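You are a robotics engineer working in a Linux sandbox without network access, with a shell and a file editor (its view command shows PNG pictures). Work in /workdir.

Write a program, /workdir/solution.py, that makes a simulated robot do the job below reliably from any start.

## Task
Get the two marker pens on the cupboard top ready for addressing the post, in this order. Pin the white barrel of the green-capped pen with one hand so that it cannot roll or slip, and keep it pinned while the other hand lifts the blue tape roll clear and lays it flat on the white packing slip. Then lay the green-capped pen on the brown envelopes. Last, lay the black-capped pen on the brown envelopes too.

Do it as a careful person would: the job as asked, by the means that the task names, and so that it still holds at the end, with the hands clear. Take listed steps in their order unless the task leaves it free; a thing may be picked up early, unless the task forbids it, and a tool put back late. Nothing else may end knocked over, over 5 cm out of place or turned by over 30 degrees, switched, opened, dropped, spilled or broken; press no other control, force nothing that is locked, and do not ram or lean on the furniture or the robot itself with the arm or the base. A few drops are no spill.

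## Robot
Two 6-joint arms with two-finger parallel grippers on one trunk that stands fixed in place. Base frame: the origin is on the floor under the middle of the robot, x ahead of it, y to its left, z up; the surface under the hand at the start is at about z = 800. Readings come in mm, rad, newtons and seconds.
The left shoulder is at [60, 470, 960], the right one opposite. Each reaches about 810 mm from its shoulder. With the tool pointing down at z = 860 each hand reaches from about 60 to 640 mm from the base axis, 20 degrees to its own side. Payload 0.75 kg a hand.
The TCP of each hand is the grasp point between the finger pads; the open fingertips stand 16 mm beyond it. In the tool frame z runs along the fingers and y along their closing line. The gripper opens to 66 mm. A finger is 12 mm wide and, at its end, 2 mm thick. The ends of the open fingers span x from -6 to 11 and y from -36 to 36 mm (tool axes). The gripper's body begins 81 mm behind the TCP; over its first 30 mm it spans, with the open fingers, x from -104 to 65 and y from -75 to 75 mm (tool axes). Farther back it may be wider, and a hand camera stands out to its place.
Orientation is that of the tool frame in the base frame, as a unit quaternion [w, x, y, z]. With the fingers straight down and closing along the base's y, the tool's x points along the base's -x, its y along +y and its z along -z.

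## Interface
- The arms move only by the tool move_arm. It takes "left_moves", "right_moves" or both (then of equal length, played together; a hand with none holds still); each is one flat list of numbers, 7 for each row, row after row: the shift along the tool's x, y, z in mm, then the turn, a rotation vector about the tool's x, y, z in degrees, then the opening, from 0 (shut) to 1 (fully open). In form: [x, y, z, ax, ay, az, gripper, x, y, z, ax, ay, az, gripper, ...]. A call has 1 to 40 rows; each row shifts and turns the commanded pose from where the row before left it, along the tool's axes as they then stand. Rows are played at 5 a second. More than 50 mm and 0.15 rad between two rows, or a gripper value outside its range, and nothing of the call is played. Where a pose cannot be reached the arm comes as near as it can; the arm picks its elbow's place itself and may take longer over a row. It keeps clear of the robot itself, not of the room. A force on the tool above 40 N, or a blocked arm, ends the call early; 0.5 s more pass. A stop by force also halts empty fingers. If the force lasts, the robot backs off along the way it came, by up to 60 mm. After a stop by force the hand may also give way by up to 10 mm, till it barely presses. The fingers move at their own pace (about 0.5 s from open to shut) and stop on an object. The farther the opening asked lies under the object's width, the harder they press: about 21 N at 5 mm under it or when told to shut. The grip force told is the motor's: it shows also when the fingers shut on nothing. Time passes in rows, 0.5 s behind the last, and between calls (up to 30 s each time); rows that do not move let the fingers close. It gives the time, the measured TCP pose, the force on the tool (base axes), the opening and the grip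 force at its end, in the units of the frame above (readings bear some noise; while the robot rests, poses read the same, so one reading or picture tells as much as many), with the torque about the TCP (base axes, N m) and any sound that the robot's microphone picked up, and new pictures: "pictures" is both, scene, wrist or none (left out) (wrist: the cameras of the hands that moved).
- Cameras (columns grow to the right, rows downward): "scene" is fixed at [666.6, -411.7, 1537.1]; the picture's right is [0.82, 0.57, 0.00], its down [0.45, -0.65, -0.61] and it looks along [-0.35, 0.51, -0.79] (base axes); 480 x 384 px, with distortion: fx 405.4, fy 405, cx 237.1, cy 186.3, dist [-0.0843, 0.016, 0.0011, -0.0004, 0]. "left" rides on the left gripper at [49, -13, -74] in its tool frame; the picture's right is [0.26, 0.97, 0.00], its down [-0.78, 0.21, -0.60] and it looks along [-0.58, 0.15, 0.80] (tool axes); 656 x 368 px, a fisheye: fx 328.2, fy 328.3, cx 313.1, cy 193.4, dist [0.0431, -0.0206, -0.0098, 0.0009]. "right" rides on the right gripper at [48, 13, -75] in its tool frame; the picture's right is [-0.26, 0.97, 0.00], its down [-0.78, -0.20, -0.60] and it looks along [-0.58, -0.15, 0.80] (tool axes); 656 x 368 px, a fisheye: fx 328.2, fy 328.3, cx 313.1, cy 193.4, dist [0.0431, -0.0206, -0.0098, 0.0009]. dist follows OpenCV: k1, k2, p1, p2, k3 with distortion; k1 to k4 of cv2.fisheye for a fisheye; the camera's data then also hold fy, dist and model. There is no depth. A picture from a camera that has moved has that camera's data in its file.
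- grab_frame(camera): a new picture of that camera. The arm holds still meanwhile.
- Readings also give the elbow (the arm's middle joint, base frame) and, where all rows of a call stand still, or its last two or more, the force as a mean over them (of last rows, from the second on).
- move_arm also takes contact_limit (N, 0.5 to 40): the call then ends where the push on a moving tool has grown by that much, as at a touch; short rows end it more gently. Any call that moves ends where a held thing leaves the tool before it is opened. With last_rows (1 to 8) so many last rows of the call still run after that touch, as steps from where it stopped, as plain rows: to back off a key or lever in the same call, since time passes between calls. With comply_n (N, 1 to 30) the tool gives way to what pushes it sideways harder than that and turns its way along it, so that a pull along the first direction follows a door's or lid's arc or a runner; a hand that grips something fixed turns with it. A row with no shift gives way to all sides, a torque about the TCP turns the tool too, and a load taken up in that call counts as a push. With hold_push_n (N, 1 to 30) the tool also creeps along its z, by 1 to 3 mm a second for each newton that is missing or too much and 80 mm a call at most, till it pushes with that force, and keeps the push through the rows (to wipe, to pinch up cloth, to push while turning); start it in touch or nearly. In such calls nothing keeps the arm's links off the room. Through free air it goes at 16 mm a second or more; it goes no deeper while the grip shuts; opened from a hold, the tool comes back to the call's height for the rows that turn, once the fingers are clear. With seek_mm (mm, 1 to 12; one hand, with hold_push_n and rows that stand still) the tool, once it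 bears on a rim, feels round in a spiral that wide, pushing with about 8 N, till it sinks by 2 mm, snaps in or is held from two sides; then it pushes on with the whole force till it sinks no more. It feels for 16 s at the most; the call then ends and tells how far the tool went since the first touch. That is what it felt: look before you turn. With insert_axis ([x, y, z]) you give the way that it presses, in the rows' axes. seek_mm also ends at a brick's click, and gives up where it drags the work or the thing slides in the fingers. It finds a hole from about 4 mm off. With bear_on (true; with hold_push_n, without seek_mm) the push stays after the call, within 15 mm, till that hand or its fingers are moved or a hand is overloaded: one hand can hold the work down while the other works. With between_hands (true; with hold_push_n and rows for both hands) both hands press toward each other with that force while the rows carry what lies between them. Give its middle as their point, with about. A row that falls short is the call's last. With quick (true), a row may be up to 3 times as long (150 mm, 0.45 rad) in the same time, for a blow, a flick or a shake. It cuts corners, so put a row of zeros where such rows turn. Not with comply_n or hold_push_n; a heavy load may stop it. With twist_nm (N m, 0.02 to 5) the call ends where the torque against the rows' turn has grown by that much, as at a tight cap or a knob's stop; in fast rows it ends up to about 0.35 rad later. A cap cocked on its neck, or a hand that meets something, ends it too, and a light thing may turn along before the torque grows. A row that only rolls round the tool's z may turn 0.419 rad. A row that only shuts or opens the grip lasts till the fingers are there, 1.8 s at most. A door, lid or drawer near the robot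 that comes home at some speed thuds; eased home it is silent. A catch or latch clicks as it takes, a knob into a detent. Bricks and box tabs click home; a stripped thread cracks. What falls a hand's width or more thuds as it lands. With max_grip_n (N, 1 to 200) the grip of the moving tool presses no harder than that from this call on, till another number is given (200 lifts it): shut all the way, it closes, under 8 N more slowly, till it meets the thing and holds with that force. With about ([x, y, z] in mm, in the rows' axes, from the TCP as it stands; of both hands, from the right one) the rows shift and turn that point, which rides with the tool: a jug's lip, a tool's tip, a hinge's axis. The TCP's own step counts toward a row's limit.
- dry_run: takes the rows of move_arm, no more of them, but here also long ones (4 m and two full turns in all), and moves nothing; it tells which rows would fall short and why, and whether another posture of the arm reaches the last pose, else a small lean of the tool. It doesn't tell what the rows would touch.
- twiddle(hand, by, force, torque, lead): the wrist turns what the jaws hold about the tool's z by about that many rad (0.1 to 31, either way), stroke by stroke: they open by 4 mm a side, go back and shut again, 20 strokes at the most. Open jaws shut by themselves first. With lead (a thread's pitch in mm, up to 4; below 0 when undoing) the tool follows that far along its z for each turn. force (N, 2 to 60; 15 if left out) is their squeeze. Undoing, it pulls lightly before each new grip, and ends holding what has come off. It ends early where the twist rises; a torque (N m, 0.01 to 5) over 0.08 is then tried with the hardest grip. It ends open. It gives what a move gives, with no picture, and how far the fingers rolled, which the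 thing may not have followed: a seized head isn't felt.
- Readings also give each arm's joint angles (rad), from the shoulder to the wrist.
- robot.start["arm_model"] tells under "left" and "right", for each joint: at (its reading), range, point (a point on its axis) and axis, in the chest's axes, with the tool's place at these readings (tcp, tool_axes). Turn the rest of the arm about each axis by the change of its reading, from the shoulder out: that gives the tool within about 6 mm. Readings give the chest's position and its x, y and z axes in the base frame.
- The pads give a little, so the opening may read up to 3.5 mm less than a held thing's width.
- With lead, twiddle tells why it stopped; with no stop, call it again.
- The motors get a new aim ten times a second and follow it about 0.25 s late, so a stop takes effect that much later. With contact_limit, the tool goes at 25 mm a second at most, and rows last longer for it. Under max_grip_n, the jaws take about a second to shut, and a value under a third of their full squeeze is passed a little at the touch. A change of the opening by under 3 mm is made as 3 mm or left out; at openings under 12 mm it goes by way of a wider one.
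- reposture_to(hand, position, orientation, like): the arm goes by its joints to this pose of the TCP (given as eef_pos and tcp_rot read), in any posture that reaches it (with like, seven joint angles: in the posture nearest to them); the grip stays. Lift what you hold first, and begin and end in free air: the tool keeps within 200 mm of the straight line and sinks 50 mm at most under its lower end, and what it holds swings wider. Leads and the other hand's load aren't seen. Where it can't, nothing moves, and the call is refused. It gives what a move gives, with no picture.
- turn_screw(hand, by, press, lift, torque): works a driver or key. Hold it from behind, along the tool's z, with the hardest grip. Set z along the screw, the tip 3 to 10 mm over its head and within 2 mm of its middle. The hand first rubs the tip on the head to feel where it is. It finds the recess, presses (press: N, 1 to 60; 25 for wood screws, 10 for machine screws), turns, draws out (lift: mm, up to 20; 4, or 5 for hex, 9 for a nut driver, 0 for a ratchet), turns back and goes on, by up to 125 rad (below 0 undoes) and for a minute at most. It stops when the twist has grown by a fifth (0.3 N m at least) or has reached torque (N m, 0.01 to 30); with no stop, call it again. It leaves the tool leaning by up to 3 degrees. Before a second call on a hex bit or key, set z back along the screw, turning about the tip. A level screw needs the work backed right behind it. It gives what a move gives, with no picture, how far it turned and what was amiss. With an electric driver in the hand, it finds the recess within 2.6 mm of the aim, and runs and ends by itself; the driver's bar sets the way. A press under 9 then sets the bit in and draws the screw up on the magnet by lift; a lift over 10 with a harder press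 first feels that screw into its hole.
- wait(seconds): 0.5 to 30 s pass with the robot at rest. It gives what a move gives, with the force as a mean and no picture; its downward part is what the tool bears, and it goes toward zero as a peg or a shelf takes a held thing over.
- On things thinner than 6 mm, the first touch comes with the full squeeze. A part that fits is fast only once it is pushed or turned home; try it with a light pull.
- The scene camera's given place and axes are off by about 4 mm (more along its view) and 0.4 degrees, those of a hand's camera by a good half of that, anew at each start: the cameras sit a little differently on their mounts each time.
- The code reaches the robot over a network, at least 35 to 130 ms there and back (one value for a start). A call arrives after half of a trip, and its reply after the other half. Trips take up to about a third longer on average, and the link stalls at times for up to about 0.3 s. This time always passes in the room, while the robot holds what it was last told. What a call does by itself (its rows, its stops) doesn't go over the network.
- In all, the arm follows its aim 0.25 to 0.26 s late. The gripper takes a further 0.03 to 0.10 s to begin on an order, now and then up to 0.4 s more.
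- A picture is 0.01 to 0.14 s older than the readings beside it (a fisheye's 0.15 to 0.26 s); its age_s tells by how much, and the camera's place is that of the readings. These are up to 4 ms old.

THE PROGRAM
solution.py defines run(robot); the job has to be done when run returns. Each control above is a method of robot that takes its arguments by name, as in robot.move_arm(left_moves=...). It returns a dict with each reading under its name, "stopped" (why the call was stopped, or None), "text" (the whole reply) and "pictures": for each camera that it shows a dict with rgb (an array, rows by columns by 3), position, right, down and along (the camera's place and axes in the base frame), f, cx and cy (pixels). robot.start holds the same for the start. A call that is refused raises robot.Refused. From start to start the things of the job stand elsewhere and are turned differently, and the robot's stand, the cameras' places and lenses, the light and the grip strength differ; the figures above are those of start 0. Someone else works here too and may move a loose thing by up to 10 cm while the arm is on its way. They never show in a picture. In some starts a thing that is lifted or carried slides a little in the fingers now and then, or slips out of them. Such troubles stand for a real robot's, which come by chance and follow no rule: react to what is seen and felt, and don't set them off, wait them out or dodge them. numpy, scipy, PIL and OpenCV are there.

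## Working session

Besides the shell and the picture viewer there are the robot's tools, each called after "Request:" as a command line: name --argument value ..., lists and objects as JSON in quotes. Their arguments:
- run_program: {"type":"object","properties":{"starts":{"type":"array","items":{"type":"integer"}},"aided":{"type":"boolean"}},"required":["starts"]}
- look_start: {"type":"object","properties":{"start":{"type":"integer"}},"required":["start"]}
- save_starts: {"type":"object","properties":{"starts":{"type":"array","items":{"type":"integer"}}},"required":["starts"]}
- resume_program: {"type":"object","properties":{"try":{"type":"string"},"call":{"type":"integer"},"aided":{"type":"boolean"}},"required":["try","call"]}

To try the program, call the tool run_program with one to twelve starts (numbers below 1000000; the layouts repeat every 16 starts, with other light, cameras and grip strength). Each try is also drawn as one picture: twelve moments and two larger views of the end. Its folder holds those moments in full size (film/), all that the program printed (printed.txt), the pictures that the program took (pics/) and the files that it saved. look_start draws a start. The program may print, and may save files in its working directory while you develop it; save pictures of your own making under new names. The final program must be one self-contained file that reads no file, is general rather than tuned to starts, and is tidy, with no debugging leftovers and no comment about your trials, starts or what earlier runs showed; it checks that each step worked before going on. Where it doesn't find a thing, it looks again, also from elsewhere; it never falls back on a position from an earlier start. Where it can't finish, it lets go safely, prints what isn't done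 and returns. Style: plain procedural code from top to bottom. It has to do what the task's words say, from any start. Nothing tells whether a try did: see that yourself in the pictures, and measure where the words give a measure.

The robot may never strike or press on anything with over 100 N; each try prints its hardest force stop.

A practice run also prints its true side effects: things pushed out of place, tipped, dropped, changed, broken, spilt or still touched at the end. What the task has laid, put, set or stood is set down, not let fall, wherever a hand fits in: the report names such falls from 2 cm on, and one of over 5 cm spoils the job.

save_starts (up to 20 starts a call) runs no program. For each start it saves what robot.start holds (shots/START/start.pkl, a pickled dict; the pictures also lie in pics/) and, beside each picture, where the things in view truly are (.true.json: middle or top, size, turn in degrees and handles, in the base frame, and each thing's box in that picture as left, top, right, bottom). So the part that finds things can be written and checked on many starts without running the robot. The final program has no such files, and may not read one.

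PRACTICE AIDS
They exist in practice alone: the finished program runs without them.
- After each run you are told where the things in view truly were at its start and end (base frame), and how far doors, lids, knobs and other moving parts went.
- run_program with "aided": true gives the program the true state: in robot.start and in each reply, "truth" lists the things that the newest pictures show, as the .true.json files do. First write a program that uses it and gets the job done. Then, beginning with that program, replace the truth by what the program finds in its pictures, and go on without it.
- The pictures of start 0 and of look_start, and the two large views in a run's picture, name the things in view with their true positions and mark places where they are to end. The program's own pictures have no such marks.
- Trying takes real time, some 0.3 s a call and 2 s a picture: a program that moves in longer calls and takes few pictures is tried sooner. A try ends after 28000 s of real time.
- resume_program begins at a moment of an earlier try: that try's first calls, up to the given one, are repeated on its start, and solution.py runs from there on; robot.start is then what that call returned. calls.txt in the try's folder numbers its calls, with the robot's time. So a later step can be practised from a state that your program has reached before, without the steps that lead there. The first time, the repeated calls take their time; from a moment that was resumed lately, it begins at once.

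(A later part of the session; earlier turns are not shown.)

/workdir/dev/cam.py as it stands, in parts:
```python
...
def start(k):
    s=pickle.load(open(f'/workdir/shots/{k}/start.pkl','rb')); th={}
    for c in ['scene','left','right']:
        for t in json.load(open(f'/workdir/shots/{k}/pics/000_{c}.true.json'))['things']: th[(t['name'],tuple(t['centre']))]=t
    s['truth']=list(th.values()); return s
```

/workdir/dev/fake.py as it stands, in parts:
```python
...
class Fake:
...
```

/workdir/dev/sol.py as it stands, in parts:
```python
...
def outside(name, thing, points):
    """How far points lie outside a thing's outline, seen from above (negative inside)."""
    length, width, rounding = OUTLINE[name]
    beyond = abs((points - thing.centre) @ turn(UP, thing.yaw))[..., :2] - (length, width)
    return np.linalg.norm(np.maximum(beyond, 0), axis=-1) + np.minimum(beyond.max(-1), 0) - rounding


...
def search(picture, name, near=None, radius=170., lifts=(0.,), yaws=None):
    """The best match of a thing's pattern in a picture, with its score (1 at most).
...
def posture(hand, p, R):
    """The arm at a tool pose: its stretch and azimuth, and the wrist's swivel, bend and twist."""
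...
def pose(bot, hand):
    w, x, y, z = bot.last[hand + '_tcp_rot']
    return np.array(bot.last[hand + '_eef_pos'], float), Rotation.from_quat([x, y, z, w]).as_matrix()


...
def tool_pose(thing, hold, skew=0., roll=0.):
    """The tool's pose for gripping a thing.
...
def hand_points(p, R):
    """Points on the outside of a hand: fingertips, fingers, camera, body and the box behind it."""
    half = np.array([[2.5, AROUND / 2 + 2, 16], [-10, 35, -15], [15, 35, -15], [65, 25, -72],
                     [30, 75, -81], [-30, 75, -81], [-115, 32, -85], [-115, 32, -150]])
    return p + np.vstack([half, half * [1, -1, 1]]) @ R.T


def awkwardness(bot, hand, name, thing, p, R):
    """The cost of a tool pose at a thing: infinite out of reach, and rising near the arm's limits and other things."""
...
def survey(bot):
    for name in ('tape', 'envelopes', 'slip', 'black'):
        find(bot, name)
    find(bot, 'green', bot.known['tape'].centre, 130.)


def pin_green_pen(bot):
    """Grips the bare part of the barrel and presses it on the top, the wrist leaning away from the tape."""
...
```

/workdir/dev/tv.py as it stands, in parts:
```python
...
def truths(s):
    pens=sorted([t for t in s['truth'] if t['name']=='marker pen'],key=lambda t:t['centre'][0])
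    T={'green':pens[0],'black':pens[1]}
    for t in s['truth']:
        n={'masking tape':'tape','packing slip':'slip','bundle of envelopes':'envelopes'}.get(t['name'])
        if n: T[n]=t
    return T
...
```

```bash
cd /workdir/runs/008_start3 && cat trace.txt | grep -v "^ *snap\|plan_move ns" | sed 's/(-8.0,4.0,16.0)//; s/pic //' | cut -c1-170 | sed -n '18,400p'
```

```text
  travel left [342, 123, 994] R -> None @[341.4, 123.0, 994.2] [132, 0, 0] F[-12, 14, -5] w66.0 t13 #12
  search green [398, 100, 818] 130.0  -> <[402, 50, 801] y84 s0.86> 
  fit green <[402, 50, 801] y84 s0.86> -> <[403, 53, 798] y85 a0.89> 
 } find -> None 
} survey -> None 
pin_green_pen  {
 travel left [230, 200, 1020] R -> None @[230.0, 200.0, 1020.8] [180, 0, 0] F[8, -12, 2] w66.0 t18 #16
 take green [right off-36 turn0 pitch15 slant[0, 0] ] gap=4.0 {
  travel right [417, 66, 920] R -> None @[405.3, 46.2, 920.5] [84, 14, 0] F[-3, -3, 3] w66.0 t25 #19
  search green [403, 53, 809] 170.0  -> <[399, 37, 813] y84 s0.84> 
  fit green <[399, 37, 813] y84 s0.84> -> <[398, 37, 804] y84 a0.88> 
  creep right [394, -4, 849] R -> True @[393.9, -3.5, 849.7] [84, 15, 0] F[-2, -2, 4] w66.0 t34 #27
   search green [398, 37, 809] 22.0 [-10, 0, 10] (1.5) -> <[400, 31, 799] y84 s0.45> 
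   fit green <[400, 31, 799] y84 s0.45> -> <[400, 36, 802] y84 a0.79> 
  confirm right green -> True 
  creep right [396, -5, 837] R -> True @[395.9, -7.1, 834.7] [84, 15, 0] F[-4, -5, 3] w46.1 t37 #31
  press_down right 2 -> 814.3 @[397.4, -5.2, 814.3] [84, 15, 0] F[4, 4, 7] w46.1 t46 #33
  creep right [396, -5, 834] R -> True @[394.2, -4.7, 831.8] [85, 15, 0] F[6, 9, -6] w46.1 t51 #38
  creep right [396, -5, 818] R -> True @[395.6, -6.2, 818.1] [85, 15, 0] F[-4, -4, 4] w46.1 t56 #43
  grip right 0 -> None @[395.6, -6.3, 817.8] [85, 15, 0] F[-4, -5, 4] w15.6 t58 #44
 } take -> True 
 press_down right 4 bear_on=True -> 817.7 @[397.5, -4.0, 817.7] [84, 15, 0] F[-5, -5, 8] w15.6 t62 #45
} pin_green_pen -> None 
lay_tape  {
 plan_move left tape ((0.0,<[428, 220, 812] y0>),(0.0,<[428, 220, 812] y15>),(0.0,<[428, 220, 812] y30>)) -> (6.5,[left off47 turn-90 pitch0 slant[195, 0] <[428, 220, 812
 travel left [449, 259, 904] R -> None @[447.6, 259.2, 905.5] [45, 0, 0] F[-14, 7, 0] w66.0 t69 #48
 search slip [428, 220, 800] 170.0  -> <[430, 232, 792] y324 s0.32> 
 find slip [428, 220, 800] {
  travel left [230, 200, 1020] R -> None @[227.9, 199.0, 1021.7] [180, 0, 0] F[5, -12, 2] w66.0 t77 #52
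  search slip [428, 220, 800] 220.0 (0.0) -> <[428, 220, 800] y328 s0.57> 
  travel left [361, 234, 973] R -> None @[363.6, 233.4, 970.2] [146, -2, 0] F[8, -5, 4] w66.0 t81 #56
  search slip [428, 220, 800] 220.0  -> <[436, 234, 792] y324 s0.50> 
 } find -> None 
 plan_move left tape ((0.0,<[436, 234, 812] y0>),(0.0,<[436, 234, 812] y15>),(0.0,<[436, 234, 812] y30>)) -> (6.6,[left off47 turn-90 pitch0 slant[195, 0] <[436, 234, 812
 travel left [457, 273, 904] R -> None @[453.7, 273.5, 905.0] [45, 0, 1] F[-14, 6, -1] w66.0 t88 #60
 search slip [436, 234, 800] 170.0  -> <[430, 232, 792] y324 s0.45> 
 plan_move left tape ((0.0,<[430, 232, 812] y0>),(0.0,<[430, 232, 812] y15>),(0.0,<[430, 232, 812] y30>)) -> (6.6,[left off47 turn-90 pitch0 slant[195, 0] <[430, 232, 812
 take tape [left off47 turn-90 pitch0 slant[195, 0] <[430, 232, 812] y135>] {
  travel left [374, 138, 922] R -> None @[374.5, 133.6, 926.7] [105, 0, -1] F[1, -3, 6] w66.0 t95 #64
  search tape [398, 100, 818] 170.0  -> <[400, 118, 828] y0 s0.91> 
  fit tape <[400, 118, 828] y0 s0.91> -> <[403, 115, 823] y0 a0.91 l7> 
  creep left [358, 102, 865] R -> True @[358.5, 103.5, 864.3] [105, -6, 4] F[-3, 4, 3] w66.0 t99 #69
   search tape [403, 115, 823] 22.0 [0, 10, 20] (0.0) -> <[401, 109, 823] y0 s0.73> 
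   fit tape <[401, 109, 823] y0 s0.73> -> <[402, 110, 823] y0 a0.93 l7> 
  confirm left tape -> True 
  creep left [358, 97, 854] R -> True @[358.0, 94.5, 853.5] [105, -6, 4] F[-6, 8, 4] w46.1 t101 #72
  creep left [358, 97, 836] R -> True @[357.7, 97.6, 836.2] [105, -6, 4] F[2, -2, 6] w46.1 t105 #76
  grip left 0 -> None @[358.2, 97.6, 835.0] [105, -6, 4] F[2, -3, 6] w15.5 t107 #77
 } take -> True 
 bring tape [left off47 turn-90 pitch0 slant[195, 0] <[430, 232, 812] y135>] slip {
  creep left [358, 98, 881] R -> True @[358.1, 98.1, 877.8] [105, -6, 4] F[0, 0, -12] w15.5 t114 #84
  carry left [395, 263, 881] R -> True @[397.1, 264.5, 888.0] [45, 0, 0] F[15, -9, -4] w15.3 t120 #88
  look_ahead left slip {
   search slip [430, 232, 800] 130.0 (0.0) -> <[428, 222, 800] y328 s0.48> 
  } look_ahead -> 0.0 
  creep left [395, 263, 836] R -> True @[396.9, 262.7, 836.4] [45, 0, 0] F[2, -2, 5] w15.3 t128 #97
  press_down left 2 -> 824.4 @[396.9, 263.1, 824.4] [45, 0, -1] F[2, -1, 6] w15.3 t138 #99
  grip left 39.0 -> None @[394.8, 264.4, 824.4] [45, 0, 0] F[4, -1, -1] w39.3 t140 #101
  creep left [397, 263, 854] R -> True @[396.6, 263.1, 850.6] [45, 0, -1] F[0, 0, -10] w39.3 t144 #105
 } bring -> True 
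 travel left [450, 272, 916] R -> None @[451.0, 271.6, 919.3] [45, 0, -1] F[-7, 4, 2] w66.0 t147 #108
 search tape [430, 232, 812] 170.0  -> <[426, 242, 804] y0 s0.96> 
 fit tape <[426, 242, 804] y0 s0.96> -> <[427, 245, 811] y0 a0.91 l3> 
  search slip [430, 232, 800] 22.0  [6, 6, 6] -> <[432, 242, 804] y328 s0.20> 
  search slip [430, 232, 800] 130.0  -> <[432, 242, 804] y328 s0.20> 
 resight slip -> True 
 travel left [230, 200, 1020] R -> None @[228.8, 199.8, 1020.8] [180, 0, 0] F[4, -9, 0] w66.0 t155 #112
} lay_tape -> None 
unpin  {
 grip right 39.0 -> None @[395.6, -4.1, 817.0] [85, 15, 0] F[-2, -3, 3] w38.6 t157 #114
 creep right [397, -2, 847] R -> True @[397.8, -2.4, 845.8] [85, 16, -1] F[6, 6, -7] w38.6 t164 #120
} unpin -> None 
lay_pen green {
 plan_move right green ((4.1,<[454, -184, 823] y-12>),(4.1,<[454, -184, 823] y168>),(2.6,<[454, -184, 823] y-4>)) -> (2.1,[right off0 turn180 pitch-20 slant[0, 0] <[450, 
 check_envelopes right R {
  travel right [338, -146, 895] R -> None @[338.5, -149.9, 895.6] [184, -20, 0] F[10, 14, -4] w65.6 t172 #124
  search envelopes [452, -154, 807] 170.0  -> <[456, -176, 811] y0 s0.78> 
 } check_envelopes -> True 
 plan_move right green ((4.1,<[456, -206, 823] y-16>),(4.1,<[456, -206, 823] y164>),(2.6,<[456, -206, 823] y-8>)) -> (2.1,[right off0 turn180 pitch-20 slant[0, 0] <[456, 
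 take green [right off0 turn180 pitch-20 slant[0, 0] <[456, -200, 823] y0>] {
  travel right [379, -38, 892] R -> None @[379.6, -38.0, 892.0] [265, -20, 0] F[14, 17, -2] w65.6 t180 #129
  search green [400, 36, 809] 170.0  -> <[406, 46, 801] y84 s0.90> 
  fit green <[406, 46, 801] y84 s0.90> -> <[404, 42, 801] y84 a0.85> 
  creep right [404, 41, 850] R -> True @[403.6, 40.1, 846.5] [264, -20, 0] F[-8, -10, 2] w65.6 t188 #136
   search green [404, 42, 809] 22.0 [-10, 0, 10] (1.5) -> <[402, 58, 799] y84 s0.69> 
   fit green <[402, 58, 799] y84 s0.69> -> <[401, 55, 796] y85 a0.74> 
  confirm right green -> True 
  creep right [400, 53, 838] R -> True @[401.2, 50.8, 838.4] [264, -20, -1] F[-17, -23, 0] w45.6 t190 #138
  press_down right 2 -> 816.2 @[403.1, 53.7, 816.2] [264, -20, 0] F[2, 0, 7] w45.7 t199 #140
  creep right [400, 53, 835] R -> True @[399.8, 53.3, 831.2] [265, -20, 0] F[4, 5, -7] w45.6 t204 #145
  creep right [400, 53, 819] R -> True @[400.5, 53.2, 816.9] [265, -20, 0] F[-7, -9, 3] w45.6 t210 #151
  grip right 0 -> None @[400.6, 53.2, 816.8] [265, -20, 0] F[2, 0, 5] w15.6 t212 #152
 } take -> True 
 bring green [right off0 turn180 pitch-20 slant[0, 0] <[456, -200, 823] y0>] envelopes {
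  creep right [401, 53, 863] R -> True @[402.4, 55.3, 865.5] [265, -21, 0] F[21, 28, -2] w15.6 t220 #160
  carry right [455, -200, 863] R -> True @[454.4, -200.2, 871.2] [180, -20, 0] F[13, 14, -4] w15.6 t227 #164
  look_ahead right envelopes {
    search envelopes [456, -176, 807] 22.0  [0, 0, 0] -> <[456, -166, 799] y0 s0.18> 
    search envelopes [456, -176, 807] 130.0  -> <[554, -142, 799] y0 s0.21> 
   resight envelopes -> True 
  } look_ahead -> 10.0 
  carry right [455, -190, 863] R -> True @[454.8, -189.7, 883.9] [180, -20, 0] F[-13, -12, -1] w15.6 t231 #169
  creep right [455, -190, 848] R -> True @[454.1, -191.2, 847.7] [180, -20, 0] F[-1, -2, 5] w15.6 t236 #174
  press_down right 2 -> 833.8 @[455.3, -190.2, 833.8] [180, -20, 0] F[0, 0, 8] w15.6 t245 #176
  grip right 39.0 -> None @[453.9, -191.1, 832.9] [180, -20, 0] F[2, 2, 1] w38.6 t248 #178
  creep right [455, -190, 864] R -> True @[455.0, -190.1, 861.4] [180, -20, 0] F[-1, 0, -10] w38.6 t253 #183
 } bring -> True 
 check_envelopes right R green {
  travel right [342, -150, 895] R -> None @[341.6, -150.8, 897.5] [180, -20, 0] F[8, 10, -4] w65.6 t256 #186
  search envelopes [456, -166, 807] 170.0  -> <[454, -176, 811] y0 s0.70> 
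  search green [456, -190, 823] 120.0  -> <[448, -204, 825] y0 s0.81> 
  fit green <[448, -204, 825] y0 s0.81> -> <[442, -204, 825] y-1 a0.83> 
 } check_envelopes -> True 
 rests_on_envelopes green -> True 
} lay_pen -> None 
lay_pen black {
 plan_move right black ((5.7,<[454, -160, 823] y-16>),(5.7,<[454, -160, 823] y164>),(2.4,<[454, -160, 823] y-8>)) -> (11.3,[right off-45 turn180 pitch-46 slant[20, -6] <[
 plan_move left black ((0.1,<[400, -69, 809] y0>),(0.1,<[400, -69, 809] y180>),(0.1,<[400, -34, 809] y0>)) -> (2.1,[left off0 turn0 pitch29 slant[0, 0] <[400, -34, 809] y
 plan_move right black ((0.1,<[400, -69, 809] y0>),(0.1,<[400, -69, 809] y180>),(0.1,<[400, -34, 809] y0>)) -> (10.2,[right off-45 turn180 pitch-46 slant[20, -6] <[400, -
 travel right [230, -200, 1020] R -> None @[229.5, -202.9, 1015.5] [180, 0, 0] F[2, 0, -9] w65.6 t262 #188
 take black [left off0 turn0 pitch29 slant[0, 0] <[400, -34, 809] y340>] {
  travel left [561, 69, 921] R -> None @[559.1, 64.3, 919.0] [-8, 29, 0] F[-21, 20, -1] w66.0 t272 #191
  search black [572, 54, 809] 170.0  -> <[582, 66, 813] y352 s0.90> 
  fit black <[582, 66, 813] y352 s0.90> -> <[582, 65, 809] y351 a0.90> 
  creep left [575, 66, 848] R -> True @[573.4, 66.6, 845.9] [-10, 28, 0] F[-7, 8, 3] w66.0 t278 #196
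   search black [582, 65, 809] 22.0 [-10, 0, 10] (6.1) -> <[580, 59, 819] y351 s0.86> 
   fit black <[580, 59, 819] y351 s0.86> -> <[579, 58, 810] y350 a0.92> 
  confirm left black -> True 
  creep left [571, 60, 836] R -> True @[570.5, 59.0, 833.7] [-10, 29, 0] F[-22, 20, 2] w46.1 t281 #200
  press_down left 2 -> 815.9 @[572.7, 57.1, 815.9] [-10, 29, 0] F[1, -3, 8] w46.1 t290 #202
  creep left [571, 60, 834] R -> True @[573.3, 60.0, 834.9] [-10, 30, 0] F[17, -15, -6] w46.1 t296 #208
  creep left [571, 60, 818] R -> True @[571.4, 61.5, 816.0] [-9, 29, 0] F[-13, 12, 4] w46.1 t303 #215
  grip left 0 -> None @[571.8, 60.8, 816.0] [-9, 29, 0] F[-16, 16, 3] w15.5 t304 #216
 } take -> True 
 bring black [left off0 turn0 pitch29 slant[0, 0] <[400, -34, 809] y340>] {
  creep left [572, 61, 862] R -> True @[572.5, 60.0, 863.6] [-9, 30, 0] F[23, -23, -6] w15.5 t313 #224
  carry left [392, -31, 862] R -> True @[390.9, -28.8, 865.5] [-20, 29, 0] F[2, -2, -7] w15.5 t318 #228
  creep left [392, -31, 832] R -> True @[391.5, -31.6, 832.2] [-20, 29, 0] F[2, -3, 5] w15.5 t325 #235
  press_down left 2 -> 816.3 @[392.5, -33.5, 816.3] [-20, 29, 0] F[-3, 6, 7] w15.5 t334 #237
  grip left 39.0 -> None @[391.8, -32.7, 816.2] [-21, 29, 0] F[-1, 1, 4] w38.2 t337 #239
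  creep left [392, -34, 846] R -> True @[393.6, -33.2, 843.8] [-20, 29, 0] F[0, 0, -9] w38.4 t343 #245
 } bring -> True 
 plan_move right black ((5.7,<[454, -160, 823] y-16>),(5.7,<[454, -160, 823] y164>),(2.4,<[454, -160, 823] y-8>)) -> (0.4,[right off0 turn0 pitch10 slant[0, 0] <[454, -15
 travel left [230, 200, 1020] R -> None @[229.2, 199.5, 1019.7] [180, 0, 0] F[9, -12, 5] w65.5 t354 #249
 check_envelopes right R {
  travel right [508, -192, 940] R -> None @[506.2, -192.1, 939.9] [360, 9, 0] F[-17, -12, -2] w65.6 t362 #252
  search envelopes [454, -176, 807] 170.0  -> <[460, -164, 799] y176 s0.71> 
  search green [442, -204, 823] 120.0  -> <[442, -190, 825] y0 s0.84> 
  fit green <[442, -190, 825] y0 s0.84> -> <[439, -189, 814] y-1 a0.81> 
 } check_envelopes -> True 
 plan_move right black ((5.7,<[462, -134, 823] y160>),(5.7,<[462, -134, 823] y340>),(2.6,<[462, -134, 823] y168>)) -> (0.3,[right off0 turn0 pitch10 slant[0, 0] <[462, -1
 take black [right off0 turn0 pitch10 slant[0, 0] <[462, -140, 823] y356>] {
  travel right [418, -54, 919] R -> None @[417.9, -52.3, 920.1] [340, 9, 0] F[6, 8, 5] w65.6 t368 #256
  search black [400, -34, 809] 170.0  -> <[394, -38, 801] y336 s0.77> 
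  fit black <[394, -38, 801] y336 s0.77> -> <[399, -39, 803] y336 a0.77> 
  creep right [395, -37, 849] R -> True @[393.1, -38.2, 846.8] [336, 10, 0] F[-4, -7, 4] w65.6 t375 #261
   search black [399, -39, 809] 22.0 [-10, 0, 10] (5.9) -> <[385, -37, 799] y336 s0.56> 
   fit black <[385, -37, 799] y336 s0.56> -> <[394, -37, 803] y337 a0.74> 
  confirm right black -> True 
  creep right [390, -36, 837] R -> True @[390.2, -34.8, 836.8] [337, 10, 0] F[4, 5, 5] w45.6 t377 #264
  press_down right 2 -> 818.0 @[390.3, -33.7, 818.0] [338, 10, 1] F[3, 4, 9] w45.6 t386 #266
  creep right [390, -36, 836] R -> True @[390.2, -36.6, 834.1] [337, 10, 0] F[-1, -2, -9] w45.6 t391 #271
  creep right [390, -36, 820] R -> True @[390.1, -37.0, 818.1] [337, 10, 0] F[-3, -5, 5] w45.6 t396 #277
  grip right 0 -> None @[389.7, -38.4, 817.9] [337, 10, -1] F[-9, -11, 5] w15.6 t398 #278
 } take -> True 
 bring black [right off0 turn0 pitch10 slant[0, 0] <[462, -140, 823] y356>] envelopes {
  creep right [390, -38, 864] R -> True @[390.1, -38.5, 864.0] [337, 10, -1] F[1, 1, -9] w15.6 t406 #286
  carry right [457, -140, 864] R -> True @[456.8, -139.7, 869.6] [356, 10, 0] F[16, 16, -3] w15.6 t411 #290
  look_ahead right envelopes {
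    search envelopes [460, -164, 807] 22.0  [3, 3, 3] -> <[480, -166, 799] y180 s0.10> 
    search envelopes [460, -164, 807] 130.0  -> <[390, -196, 811] y176 s0.14> 
   resight envelopes -> False 
   search envelopes [460, -164, 807] 130.0 (0.0) -> <[450, -152, 807] y4 s0.65> 
  } look_ahead -> 0.0 
  creep right [457, -140, 847] R -> True @[458.3, -138.2, 847.7] [356, 10, 0] F[2, 3, 6] w15.6 t418 #298
  press_down right 2 -> 830.4 @[458.9, -138.5, 830.4] [356, 11, 0] F[2, 1, 8] w15.6 t427 #300
  grip right 39.0 -> None @[457.9, -138.7, 830.8] [356, 10, 0] F[5, 5, 4] w38.2 t429 #302
  creep right [459, -138, 860] R -> True @[460.1, -138.7, 857.7] [356, 11, 0] F[5, 3, -7] w38.6 t434 #307
 } bring -> True 
 check_envelopes right R black {
  travel right [511, -184, 941] R -> None @[508.6, -182.3, 945.6] [356, 11, 1] F[-4, -2, -8] w65.6 t437 #309
  search envelopes [460, -164, 807] 170.0  -> <[454, -176, 799] y176 s0.64> 
  search green [439, -189, 823] 120.0  -> <[435, -207, 825] y0 s0.85> 
  fit green <[435, -207, 825] y0 s0.85> -> <[435, -208, 817] y-2 a0.82> 
  search black [462, -140, 823] 120.0  -> <[466, -142, 825] y356 s0.67> 
  fit black <[466, -142, 825] y356 s0.67> -> <[464, -139, 814] y355 a0.46> 
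 } check_envelopes -> True 
 rests_on_envelopes black -> True 
} lay_pen -> None 
rests_on_envelopes green -> True 
withdraw  {
 travel right [230, -200, 1020] R -> None @[227.8, -200.3, 1022.1] [180, 0, 0] F[6, 11, 6] w65.6 t449 #313
} withdraw -> None 
```

```bash
cd /workdir/dev && cat tv.py | head -30; cat > sb.py <<'E'
import numpy as np, sol as S
from cam import start
from tv import truths
from multiprocessing import Pool
def one(k):
    st=start(k); T=truths(st); pic=st['pictures']['scene']; out={}
    for n in ('tape','slip','envelopes','black','green'):
        f=S.search(pic,n,np.array(T[n]['centre']),60.,(10. if n=='tape' else 0.,)); out[n]=((f.centre-T[n]['centre'])[:2],f.score)
    return k,out,pic['position']
for k,o,c in Pool(2).imap(one,range(0,56)):
    print(k,np.round(c).astype(int).tolist(),' '.join(f"{n[0]}({e[0]:.0f},{e[1]:.0f}) {s:.2f}" for n,(e,s) in o.items()),'| slip %.0f rel %.0f env %.0f rel %.0f'%tuple(np.linalg.norm(v) for v in (o['slip'][0],o['slip'][0]-o['tape'][0],o['envelopes'][0],o['envelopes'][0]-o['tape'][0])))
E
python sb.py
```

```text
import sys,time,importlib
from cam import *
import vis
from multiprocessing import Pool
cv2.setNumThreads(1)
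def truths(s):
    pens=sorted([t for t in s['truth'] if t['name']=='marker pen'],key=lambda t:t['centre'][0])
    T={'green':pens[0],'black':pens[1]}
    for t in s['truth']:
        n={'masking tape':'tape','packing slip':'slip','bundle of envelopes':'envelopes'}.get(t['name'])
        if n: T[n]=t
    return T
def err(name,f,t):
    e=np.linalg.norm(f.centre[:2]-t['centre'][:2]); per={'tape':1e-9,'envelopes':180,'slip':180}.get(name,360)
    return e,abs((np.degrees(f.yaw)-t['yaw']+per/2)%per-per/2)
def one(k):
    s=start(k); T=truths(s); out=[]
    for cam in cams:
        for n in names:
            if n not in T: continue
            t0=time.time(); f=vis.search(s['pictures'][cam],n); out.append((k,cam,n,f.score,*err(n,f,T[n]),time.time()-t0,f.centre))
    return out
if __name__=='__main__':
    cams=sys.argv[1].split(','); names=sys.argv[2].split(',')
    R=sum(Pool(2).map(one,range(56)),[])
    for cam in cams:
      for n in names:
        r=[x for x in R if x[2]==n and x[1]==cam]; lim=20 if cam=='scene' else 45
        good=[x for x in r if x[4]<lim and x[5]<20]; bad=[x for x in r if x not in good] if 0 else [x for x in r if not(x[4]<lim and x[5]<20)]
        print(cam,n,'good',len(good),'score',np.percentile([x[3] for x in good],[0,10,50,100]).round(2),'err',np.percentile([x[4] for x in good],[50,90,100]).round(1),'yaw',np.percentile([x[5] for x in good],[50,90,100]).round(1),'t %.2f'%np.mean([x[6] for x in r]))
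0 [667, -412, 1537] t(0,6) 0.89 s(0,12) 0.60 e(4,2) 0.90 b(0,4) 0.74 g(-4,8) 0.63 | slip 12 rel 6 env 4 rel 6
1 [723, 624, 1613] t(6,-4) 0.77 s(4,-6) 0.75 e(6,-2) 0.83 b(6,-10) 0.91 g(2,-12) 0.73 | slip 7 rel 3 env 6 rel 2
2 [591, 857, 1767] t(-8,-8) 0.75 s(-6,-10) 0.69 e(-10,-10) 0.60 b(-6,-16) 0.90 g(-10,-20) 0.67 | slip 12 rel 3 env 14 rel 3
3 [330, 729, 1382] t(-2,4) 0.65 s(-4,2) 0.56 e(-4,12) 0.69 b(-2,4) 0.93 g(-4,-10) 0.47 | slip 4 rel 3 env 13 rel 8
4 [516, 1054, 1581] t(2,8) 0.65 s(2,4) 0.68 e(2,22) 0.77 b(2,0) 0.61 g(0,-2) 0.49 | slip 4 rel 4 env 22 rel 14
5 [341, -763, 1810] t(0,-2) 0.70 s(0,2) 0.62 e(-2,-2) 0.87 b(0,-2) 0.79 g(0,4) 0.61 | slip 2 rel 4 env 3 rel 2
6 [478, -530, 1576] t(2,8) 0.86 s(4,16) 0.65 e(2,4) 0.86 b(10,12) 0.75 g(0,12) 0.58 | slip 16 rel 8 env 4 rel 4
7 [211, 762, 1410] t(0,8) 0.73 s(-2,4) 0.70 e(-4,18) 0.78 b(-2,4) 0.94 g(0,-2) 0.65 | slip 4 rel 4 env 18 rel 11
8 [574, 686, 1390] t(4,0) 0.68 s(2,-2) 0.66 e(4,2) 0.74 b(6,-4) 0.86 g(0,-12) 0.62 | slip 3 rel 3 env 4 rel 2
9 [580, 439, 1628] t(10,4) 0.87 s(8,2) 0.75 e(10,6) 0.85 b(10,4) 0.93 g(8,-4) 0.71 | slip 8 rel 3 env 12 rel 2
10 [626, 518, 1582] t(-4,6) 0.84 s(-2,0) 0.70 e(-8,12) 0.82 b(-10,0) 0.72 g(-6,-2) 0.63 | slip 2 rel 6 env 14 rel 7
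11 [502, 713, 1482] t(-6,-2) 0.70 s(-6,-4) 0.73 e(-6,0) 0.87 b(-4,-8) 0.90 g(-8,-16) 0.55 | slip 7 rel 2 env 6 rel 2
12 [620, -432, 1618] t(2,12) 0.90 s(2,16) 0.64 e(2,8) 0.87 b(6,10) 0.87 g(2,14) 0.64 | slip 16 rel 4 env 8 rel 4
13 [-274, 904, 2252] t(22,6) 0.86 s(22,6) 0.59 e(18,8) 0.79 b(-12,-22) 0.28 g(20,0) 0.58 | slip 23 rel 0 env 20 rel 4
14 [457, 662, 1580] t(0,0) 0.82 s(0,-2) 0.74 e(-2,2) 0.80 b(0,-2) 0.93 g(-2,-10) 0.58 | slip 2 rel 2 env 3 rel 3
15 [225, 772, 1503] t(-6,0) 0.79 s(-2,-4) 0.70 e(-12,6) 0.50 b(-6,-2) 0.84 g(-6,-10) 0.54 | slip 4 rel 6 env 13 rel 8
16 [508, 639, 1475] t(-6,-2) 0.78 s(-6,-4) 0.63 e(-6,0) 0.77 b(-6,-14) 0.79 g(-8,-14) 0.74 | slip 7 rel 2 env 6 rel 2
17 [427, 872, 1426] t(4,-6) 0.62 s(2,-6) 0.71 e(6,-4) 0.67 b(6,-12) 0.83 g(2,-20) 0.48 | slip 6 rel 2 env 7 rel 3
18 [286, -535, 1522] t(-12,-10) 0.81 s(-14,-4) 0.61 e(-10,-4) 0.83 b(-12,2) 0.65 g(-10,0) 0.56 | slip 15 rel 6 env 11 rel 6
19 [624, 956, 1637] t(0,10) 0.70 s(0,6) 0.58 e(-2,16) 0.76 b(-2,6) 0.86 g(-4,0) 0.49 | slip 6 rel 4 env 16 rel 6
20 [670, -389, 1619] t(8,-2) 0.89 s(6,0) 0.68 e(8,-2) 0.86 b(8,-2) 0.89 g(6,2) 0.67 | slip 6 rel 3 env 8 rel 0
21 [606, 525, 1509] t(-4,0) 0.84 s(-6,-2) 0.76 e(-4,6) 0.72 b(-4,-2) 0.67 g(-8,-8) 0.75 | slip 6 rel 3 env 7 rel 6
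22 [414, 842, 1848] t(4,-4) 0.84 s(2,-6) 0.75 e(2,2) 0.62 b(4,-8) 0.91 g(4,-12) 0.67 | slip 6 rel 3 env 3 rel 6
23 [494, -718, 1840] t(-2,-2) 0.81 s(-2,2) 0.66 e(-4,-4) 0.83 b(2,4) 0.63 g(-2,2) 0.57 | slip 3 rel 4 env 6 rel 3
24 [409, 949, 1655] t(4,8) 0.74 s(0,4) 0.68 e(2,14) 0.75 b(4,6) 0.80 g(0,-2) 0.48 | slip 4 rel 6 env 14 rel 6
25 [717, 1295, 1742] t(-4,4) 0.59 s(-6,-4) 0.71 e(-4,10) 0.75 b(-4,4) 0.88 g(-10,-4) 0.37 | slip 7 rel 8 env 11 rel 6
26 [679, 638, 1423] t(-4,8) 0.65 s(-6,6) 0.70 e(-2,18) 0.79 b(-8,6) 0.70 g(-6,-2) 0.44 | slip 8 rel 3 env 18 rel 10
27 [666, 952, 1705] t(8,0) 0.71 s(4,-2) 0.74 e(8,6) 0.85 b(8,-4) 0.94 g(4,-10) 0.58 | slip 4 rel 4 env 10 rel 6
28 [590, 770, 1397] t(-2,-2) 0.61 s(-2,-8) 0.70 e(-6,2) 0.82 b(-4,-6) 0.87 g(-6,-20) 0.58 | slip 8 rel 6 env 6 rel 6
29 [677, -468, 1548] t(-6,4) 0.85 s(-10,12) 0.65 e(-2,4) 0.86 b(-6,8) 0.92 g(-10,8) 0.61 | slip 16 rel 9 env 4 rel 4
30 [671, -485, 1507] t(-2,4) 0.82 s(-4,10) 0.67 e(0,2) 0.89 b(-6,6) 0.72 g(-6,8) 0.58 | slip 11 rel 6 env 2 rel 3
31 [541, -362, 1627] t(-10,0) 0.78 s(-12,4) 0.70 e(-8,4) 0.83 b(-10,6) 0.90 g(-12,6) 0.68 | slip 13 rel 4 env 9 rel 4
32 [274, 658, 1450] t(-4,2) 0.79 s(-4,0) 0.62 e(-4,6) 0.78 b(-2,-8) 0.70 g(-4,-8) 0.69 | slip 4 rel 2 env 7 rel 4
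33 [514, 671, 1639] t(6,10) 0.91 s(4,6) 0.78 e(4,18) 0.65 b(6,8) 0.87 g(4,4) 0.70 | slip 7 rel 4 env 18 rel 8
34 [313, 709, 1420] t(2,16) 0.78 s(2,12) 0.63 e(-2,26) 0.64 b(2,10) 0.89 g(2,6) 0.53 | slip 12 rel 4 env 26 rel 11
35 [618, 537, 1564] t(0,-2) 0.88 s(0,-4) 0.55 e(0,4) 0.85 b(0,0) 0.91 g(-2,-8) 0.77 | slip 4 rel 2 env 4 rel 6
36 [425, -434, 1641] t(-14,4) 0.83 s(-18,10) 0.69 e(-12,6) 0.87 b(-12,8) 0.86 g(-18,10) 0.67 | slip 21 rel 7 env 13 rel 3
37 [506, -552, 1520] t(2,2) 0.84 s(2,8) 0.73 e(0,2) 0.90 b(4,4) 0.90 g(2,10) 0.58 | slip 8 rel 6 env 2 rel 2
38 [663, 486, 1629] t(6,-2) 0.86 s(6,-4) 0.68 e(6,-2) 0.83 b(6,-8) 0.89 g(4,-8) 0.67 | slip 7 rel 2 env 6 rel 0
39 [309, 807, 1368] t(-6,8) 0.66 s(-6,4) 0.66 e(-12,20) 0.68 b(-8,2) 0.93 g(-8,-4) 0.57 | slip 7 rel 4 env 23 rel 13
40 [614, -480, 1498] t(-2,4) 0.82 s(-2,10) 0.66 e(-2,2) 0.89 b(-2,4) 0.75 g(-6,8) 0.58 | slip 10 rel 6 env 3 rel 2
41 [388, -593, 1607] t(-6,0) 0.86 s(-4,4) 0.37 e(-6,0) 0.87 b(-6,2) 0.87 g(-6,4) 0.61 | slip 6 rel 4 env 6 rel 0
42 [508, 542, 1579] t(-6,4) 0.82 s(-6,2) 0.71 e(-8,8) 0.80 b(-10,0) 0.76 g(-8,-6) 0.67 | slip 6 rel 2 env 11 rel 4
43 [516, 636, 1568] t(4,-6) 0.79 s(2,-6) 0.70 e(6,-2) 0.88 b(8,-8) 0.94 g(2,-14) 0.70 | slip 6 rel 2 env 6 rel 4
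44 [538, 771, 1413] t(-4,4) 0.62 s(-4,-2) 0.71 e(-6,6) 0.84 b(-4,2) 0.85 g(-6,-12) 0.53 | slip 4 rel 6 env 8 rel 3
45 [-132, 625, 1977] t(0,12) 0.94 s(-2,10) 0.51 e(-4,16) 0.73 b(-6,10) 0.31 g(0,8) 0.79 | slip 10 rel 3 env 16 rel 6
46 [204, -601, 1397] t(6,2) 0.74 s(10,16) 0.63 e(8,2) 0.84 b(10,8) 0.88 g(-18,4) 0.50 | slip 19 rel 15 env 8 rel 2
47 [665, 588, 1656] t(8,10) 0.92 s(8,8) 0.71 e(8,14) 0.83 b(6,6) 0.65 g(4,4) 0.76 | slip 11 rel 2 env 16 rel 4
48 [-114, 559, 1844] t(4,6) 0.89 s(6,8) 0.47 e(2,10) 0.88 b(56,-12) 0.29 g(4,2) 0.82 | slip 10 rel 3 env 10 rel 4
49 [612, 782, 1512] t(6,12) 0.80 s(4,6) 0.77 e(8,22) 0.75 b(6,6) 0.87 g(4,4) 0.66 | slip 7 rel 6 env 23 rel 10
50 [632, -445, 1562] t(4,-8) 0.85 s(2,-4) 0.61 e(4,-6) 0.84 b(4,0) 0.81 g(0,-2) 0.63 | slip 4 rel 4 env 7 rel 2
51 [674, 586, 1492] t(0,6) 0.84 s(-2,0) 0.53 e(2,16) 0.84 b(-2,8) 0.87 g(-4,0) 0.74 | slip 2 rel 6 env 16 rel 10
52 [385, 625, 1568] t(-4,4) 0.62 s(-6,0) 0.69 e(-8,2) 0.56 b(-6,-2) 0.61 g(-10,-6) 0.64 | slip 6 rel 4 env 8 rel 4
53 [408, 976, 1539] t(0,24) 0.70 s(0,16) 0.68 e(-2,36) 0.77 b(-4,26) 0.78 g(-2,12) 0.39 | slip 16 rel 8 env 36 rel 12
54 [606, -407, 1645] t(0,-2) 0.81 s(-2,2) 0.75 e(2,-2) 0.83 b(4,2) 0.78 g(-2,2) 0.69 | slip 3 rel 4 env 3 rel 2
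55 [636, -509, 1514] t(-4,0) 0.81 s(-4,4) 0.64 e(-4,-2) 0.86 b(0,6) 0.77 g(-10,6) 0.56 | slip 6 rel 4 env 4 rel 2
```

```bash
cd /workdir/dev && cat > pt.py <<'E'
import sys, numpy as np, sol as S, fake as F
from types import SimpleNamespace as N
S.print=lambda *a:0
for k in map(int,sys.argv[1:]):
    r=F.Fake(k); bot=N(robot=r,last=r.start,opening={'left':66,'right':66},known={},pinning=None,first_place=None,overview={},offset=np.zeros(3))
    S.survey(bot); S.pin_green_pen(bot); t=bot.known['tape']; th=S.hand_points(*S.pose(bot,'right'))
    print(k)
    for side in (np.pi/2,-np.pi/2):
      for pitch in (0,):
        for skew in range(0,360,15):
            h=N(offset=47.,turn=side,pitch=np.radians(pitch),swivels=False); p,R=S.tool_pose(t,h,np.radians(skew)); c=S.awkwardness(bot,'left','tape',t,p,R)
            if c<np.inf:
                P=S.hand_points(p,R); D=np.linalg.norm(P[:,None]-th,axis=2); a=S.posture('left',p,R); g=bot.known['green']
                print(f'   side {side:.1f} skew {skew} cost {c:.1f} hands {D.min():.0f} {np.unravel_index(D.argmin(),D.shape)} penroom {np.maximum(S.outside("green",g,P),P[:,2]-818).min():.0f} st {a.stretch:.0f} tw {a.twist:.1f}'.replace('np.int64',''))
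E
python pt.py 5 9
```

```text
5
   side 1.6 skew 0 cost 6.7 hands 31 ((6), (4)) penroom 14 st 551 tw 0.8
   side 1.6 skew 15 cost 6.0 hands 38 ((13), (11)) penroom 14 st 541 tw 0.6
   side 1.6 skew 30 cost 6.6 hands 31 ((14), (4)) penroom 13 st 530 tw 0.4
   side 1.6 skew 45 cost 5.9 hands 39 ((13), (3)) penroom 13 st 518 tw 0.1
   side 1.6 skew 60 cost 6.1 hands 37 ((13), (3)) penroom 13 st 506 tw -0.1
   side 1.6 skew 75 cost 5.9 hands 40 ((13), (3)) penroom 12 st 494 tw -0.4
   side 1.6 skew 90 cost 5.3 hands 47 ((12), (11)) penroom 12 st 484 tw -0.7
   side 1.6 skew 105 cost 5.7 hands 41 ((12), (11)) penroom 12 st 476 tw -1.0
   side 1.6 skew 120 cost 5.8 hands 41 ((12), (11)) penroom 12 st 471 tw -1.2
   side 1.6 skew 135 cost 5.6 hands 43 ((12), (3)) penroom 12 st 470 tw -1.5
   side 1.6 skew 150 cost 6.0 hands 38 ((11), (11)) penroom 12 st 472 tw -1.8
   side 1.6 skew 165 cost 7.4 hands 22 ((11), (11)) penroom 12 st 477 tw -2.1
   side 1.6 skew 180 cost 8.3 hands 13 ((11), (11)) penroom 12 st 485 tw -2.4
   side 1.6 skew 195 cost 8.0 hands 23 ((11), (11)) penroom 11 st 495 tw -2.7
   side 1.6 skew 255 cost 7.6 hands 24 ((3), (3)) penroom 2 st 542 tw 2.5
   side 1.6 skew 270 cost 6.5 hands 34 ((2), (2)) penroom 2 st 551 tw 2.3
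   side 1.6 skew 285 cost 7.3 hands 27 ((0), (2)) penroom 2 st 558 tw 2.0
   side 1.6 skew 300 cost 7.3 hands 28 ((1), (2)) penroom 3 st 563 tw 1.8
   side 1.6 skew 315 cost 7.5 hands 27 ((5), (4)) penroom 8 st 564 tw 1.6
   side 1.6 skew 330 cost 6.9 hands 34 ((5), (4)) penroom 11 st 562 tw 1.3
   side 1.6 skew 345 cost 5.5 hands 49 ((6), (4)) penroom 13 st 558 tw 1.1
   side -1.6 skew 0 cost 8.2 hands 12 ((3), (3)) penroom 14 st 547 tw -2.3
   side -1.6 skew 15 cost 7.7 hands 23 ((3), (3)) penroom 14 st 537 tw -2.5
   side -1.6 skew 75 cost 6.6 hands 41 ((4), (3)) penroom 12 st 490 tw 2.7
   side -1.6 skew 90 cost 5.6 hands 47 ((4), (3)) penroom 12 st 481 tw 2.5
   side -1.6 skew 105 cost 5.9 hands 40 ((5), (11)) penroom 12 st 474 tw 2.2
   side -1.6 skew 120 cost 6.1 hands 37 ((5), (11)) penroom 12 st 470 tw 1.9
   side -1.6 skew 135 cost 5.8 hands 40 ((5), (11)) penroom 12 st 470 tw 1.6
   side -1.6 skew 150 cost 6.6 hands 31 ((6), (12)) penroom 12 st 473 tw 1.3
   side -1.6 skew 165 cost 6.1 hands 37 ((5), (3)) penroom 12 st 480 tw 1.0
   side -1.6 skew 180 cost 6.6 hands 31 ((14), (12)) penroom 12 st 489 tw 0.7
   side -1.6 skew 195 cost 5.0 hands 50 ((14), (12)) penroom 11 st 500 tw 0.5
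   side -1.6 skew 210 cost 6.4 hands 33 ((13), (12)) penroom 9 st 512 tw 0.2
   side -1.6 skew 225 cost 6.9 hands 28 ((13), (12)) penroom 6 st 524 tw -0.1
   side -1.6 skew 240 cost 6.8 hands 29 ((9), (10)) penroom 1 st 536 tw -0.3
   side -1.6 skew 255 cost 6.8 hands 29 ((8), (10)) penroom 2 st 546 tw -0.6
   side -1.6 skew 270 cost 6.6 hands 34 ((9), (2)) penroom 2 st 555 tw -0.8
   side -1.6 skew 285 cost 7.7 hands 23 ((11), (11)) penroom 2 st 560 tw -1.1
   side -1.6 skew 300 cost 7.6 hands 25 ((11), (11)) penroom 3 st 563 tw -1.3
   side -1.6 skew 315 cost 8.5 hands 14 ((3), (11)) penroom 8 st 564 tw -1.6
   side -1.6 skew 330 cost 8.2 hands 17 ((3), (11)) penroom 11 st 561 tw -1.8
   side -1.6 skew 345 cost 7.7 hands 21 ((3), (3)) penroom 13 st 555 tw -2.0
9
   side 1.6 skew 105 cost 6.9 hands 41 ((12), (11)) penroom 12 st 583 tw -1.1
   side 1.6 skew 120 cost 6.8 hands 41 ((12), (11)) penroom 12 st 579 tw -1.4
   side 1.6 skew 135 cost 6.6 hands 43 ((12), (3)) penroom 12 st 578 tw -1.6
   side 1.6 skew 150 cost 7.1 hands 38 ((11), (11)) penroom 12 st 580 tw -1.9
   side -1.6 skew 105 cost 7.0 hands 40 ((5), (11)) penroom 12 st 581 tw 2.1
   side -1.6 skew 120 cost 7.1 hands 37 ((5), (11)) penroom 12 st 578 tw 1.8
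   side -1.6 skew 135 cost 6.8 hands 40 ((5), (11)) penroom 12 st 578 tw 1.5
   side -1.6 skew 150 cost 7.7 hands 31 ((6), (12)) penroom 12 st 582 tw 1.2
```

```bash
cd /workdir/runs && ls 008_start3/film 008_start5/film 008_start3/pics | tr '\n' ' ' | sed 's/[0-9]*_[a-z]*.json//g'; cat 008_start3/printed.txt | head
```

```text
008_start3/film: 00_0s.png 01_6s.png 02_35s.png 03_58s.png 04_77s.png 05_113s.png 06_137s.png 07_195s.png 08_245s.png 09_309s.png 10_412s.png 11_449s.png  008_start3/pics:  000_left.png  000_right.png  000_scene.png  006_scene.png  007_scene.png  008_scene.png  009_scene.png  010_scene.png  014_left.png  023_right.png  032_right.png  060_left.png  065_scene.png  069_left.png  075_left.png  080_left.png  085_left.png  108_scene.png  131_left.png  150_right.png  155_right.png  163_right.png  194_right.png  218_right.png  224_left.png  230_left.png  291_right.png  295_right.png  300_right.png  331_right.png  332_scene.png  351_right.png  008_start5/film: 00_0s.png 01_14s.png 02_39s.png 03_77s.png 04_99s.png 05_138s.png 06_174s.png 07_235s.png 08_300s.png 09_414s.png 10_487s.png 11_570s.png Done: pin the green-capped pen
Done: lay the tape roll on the packing slip
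Done: lay the green-capped pen on the envelopes
Done: lay the black-capped pen on the envelopes
```

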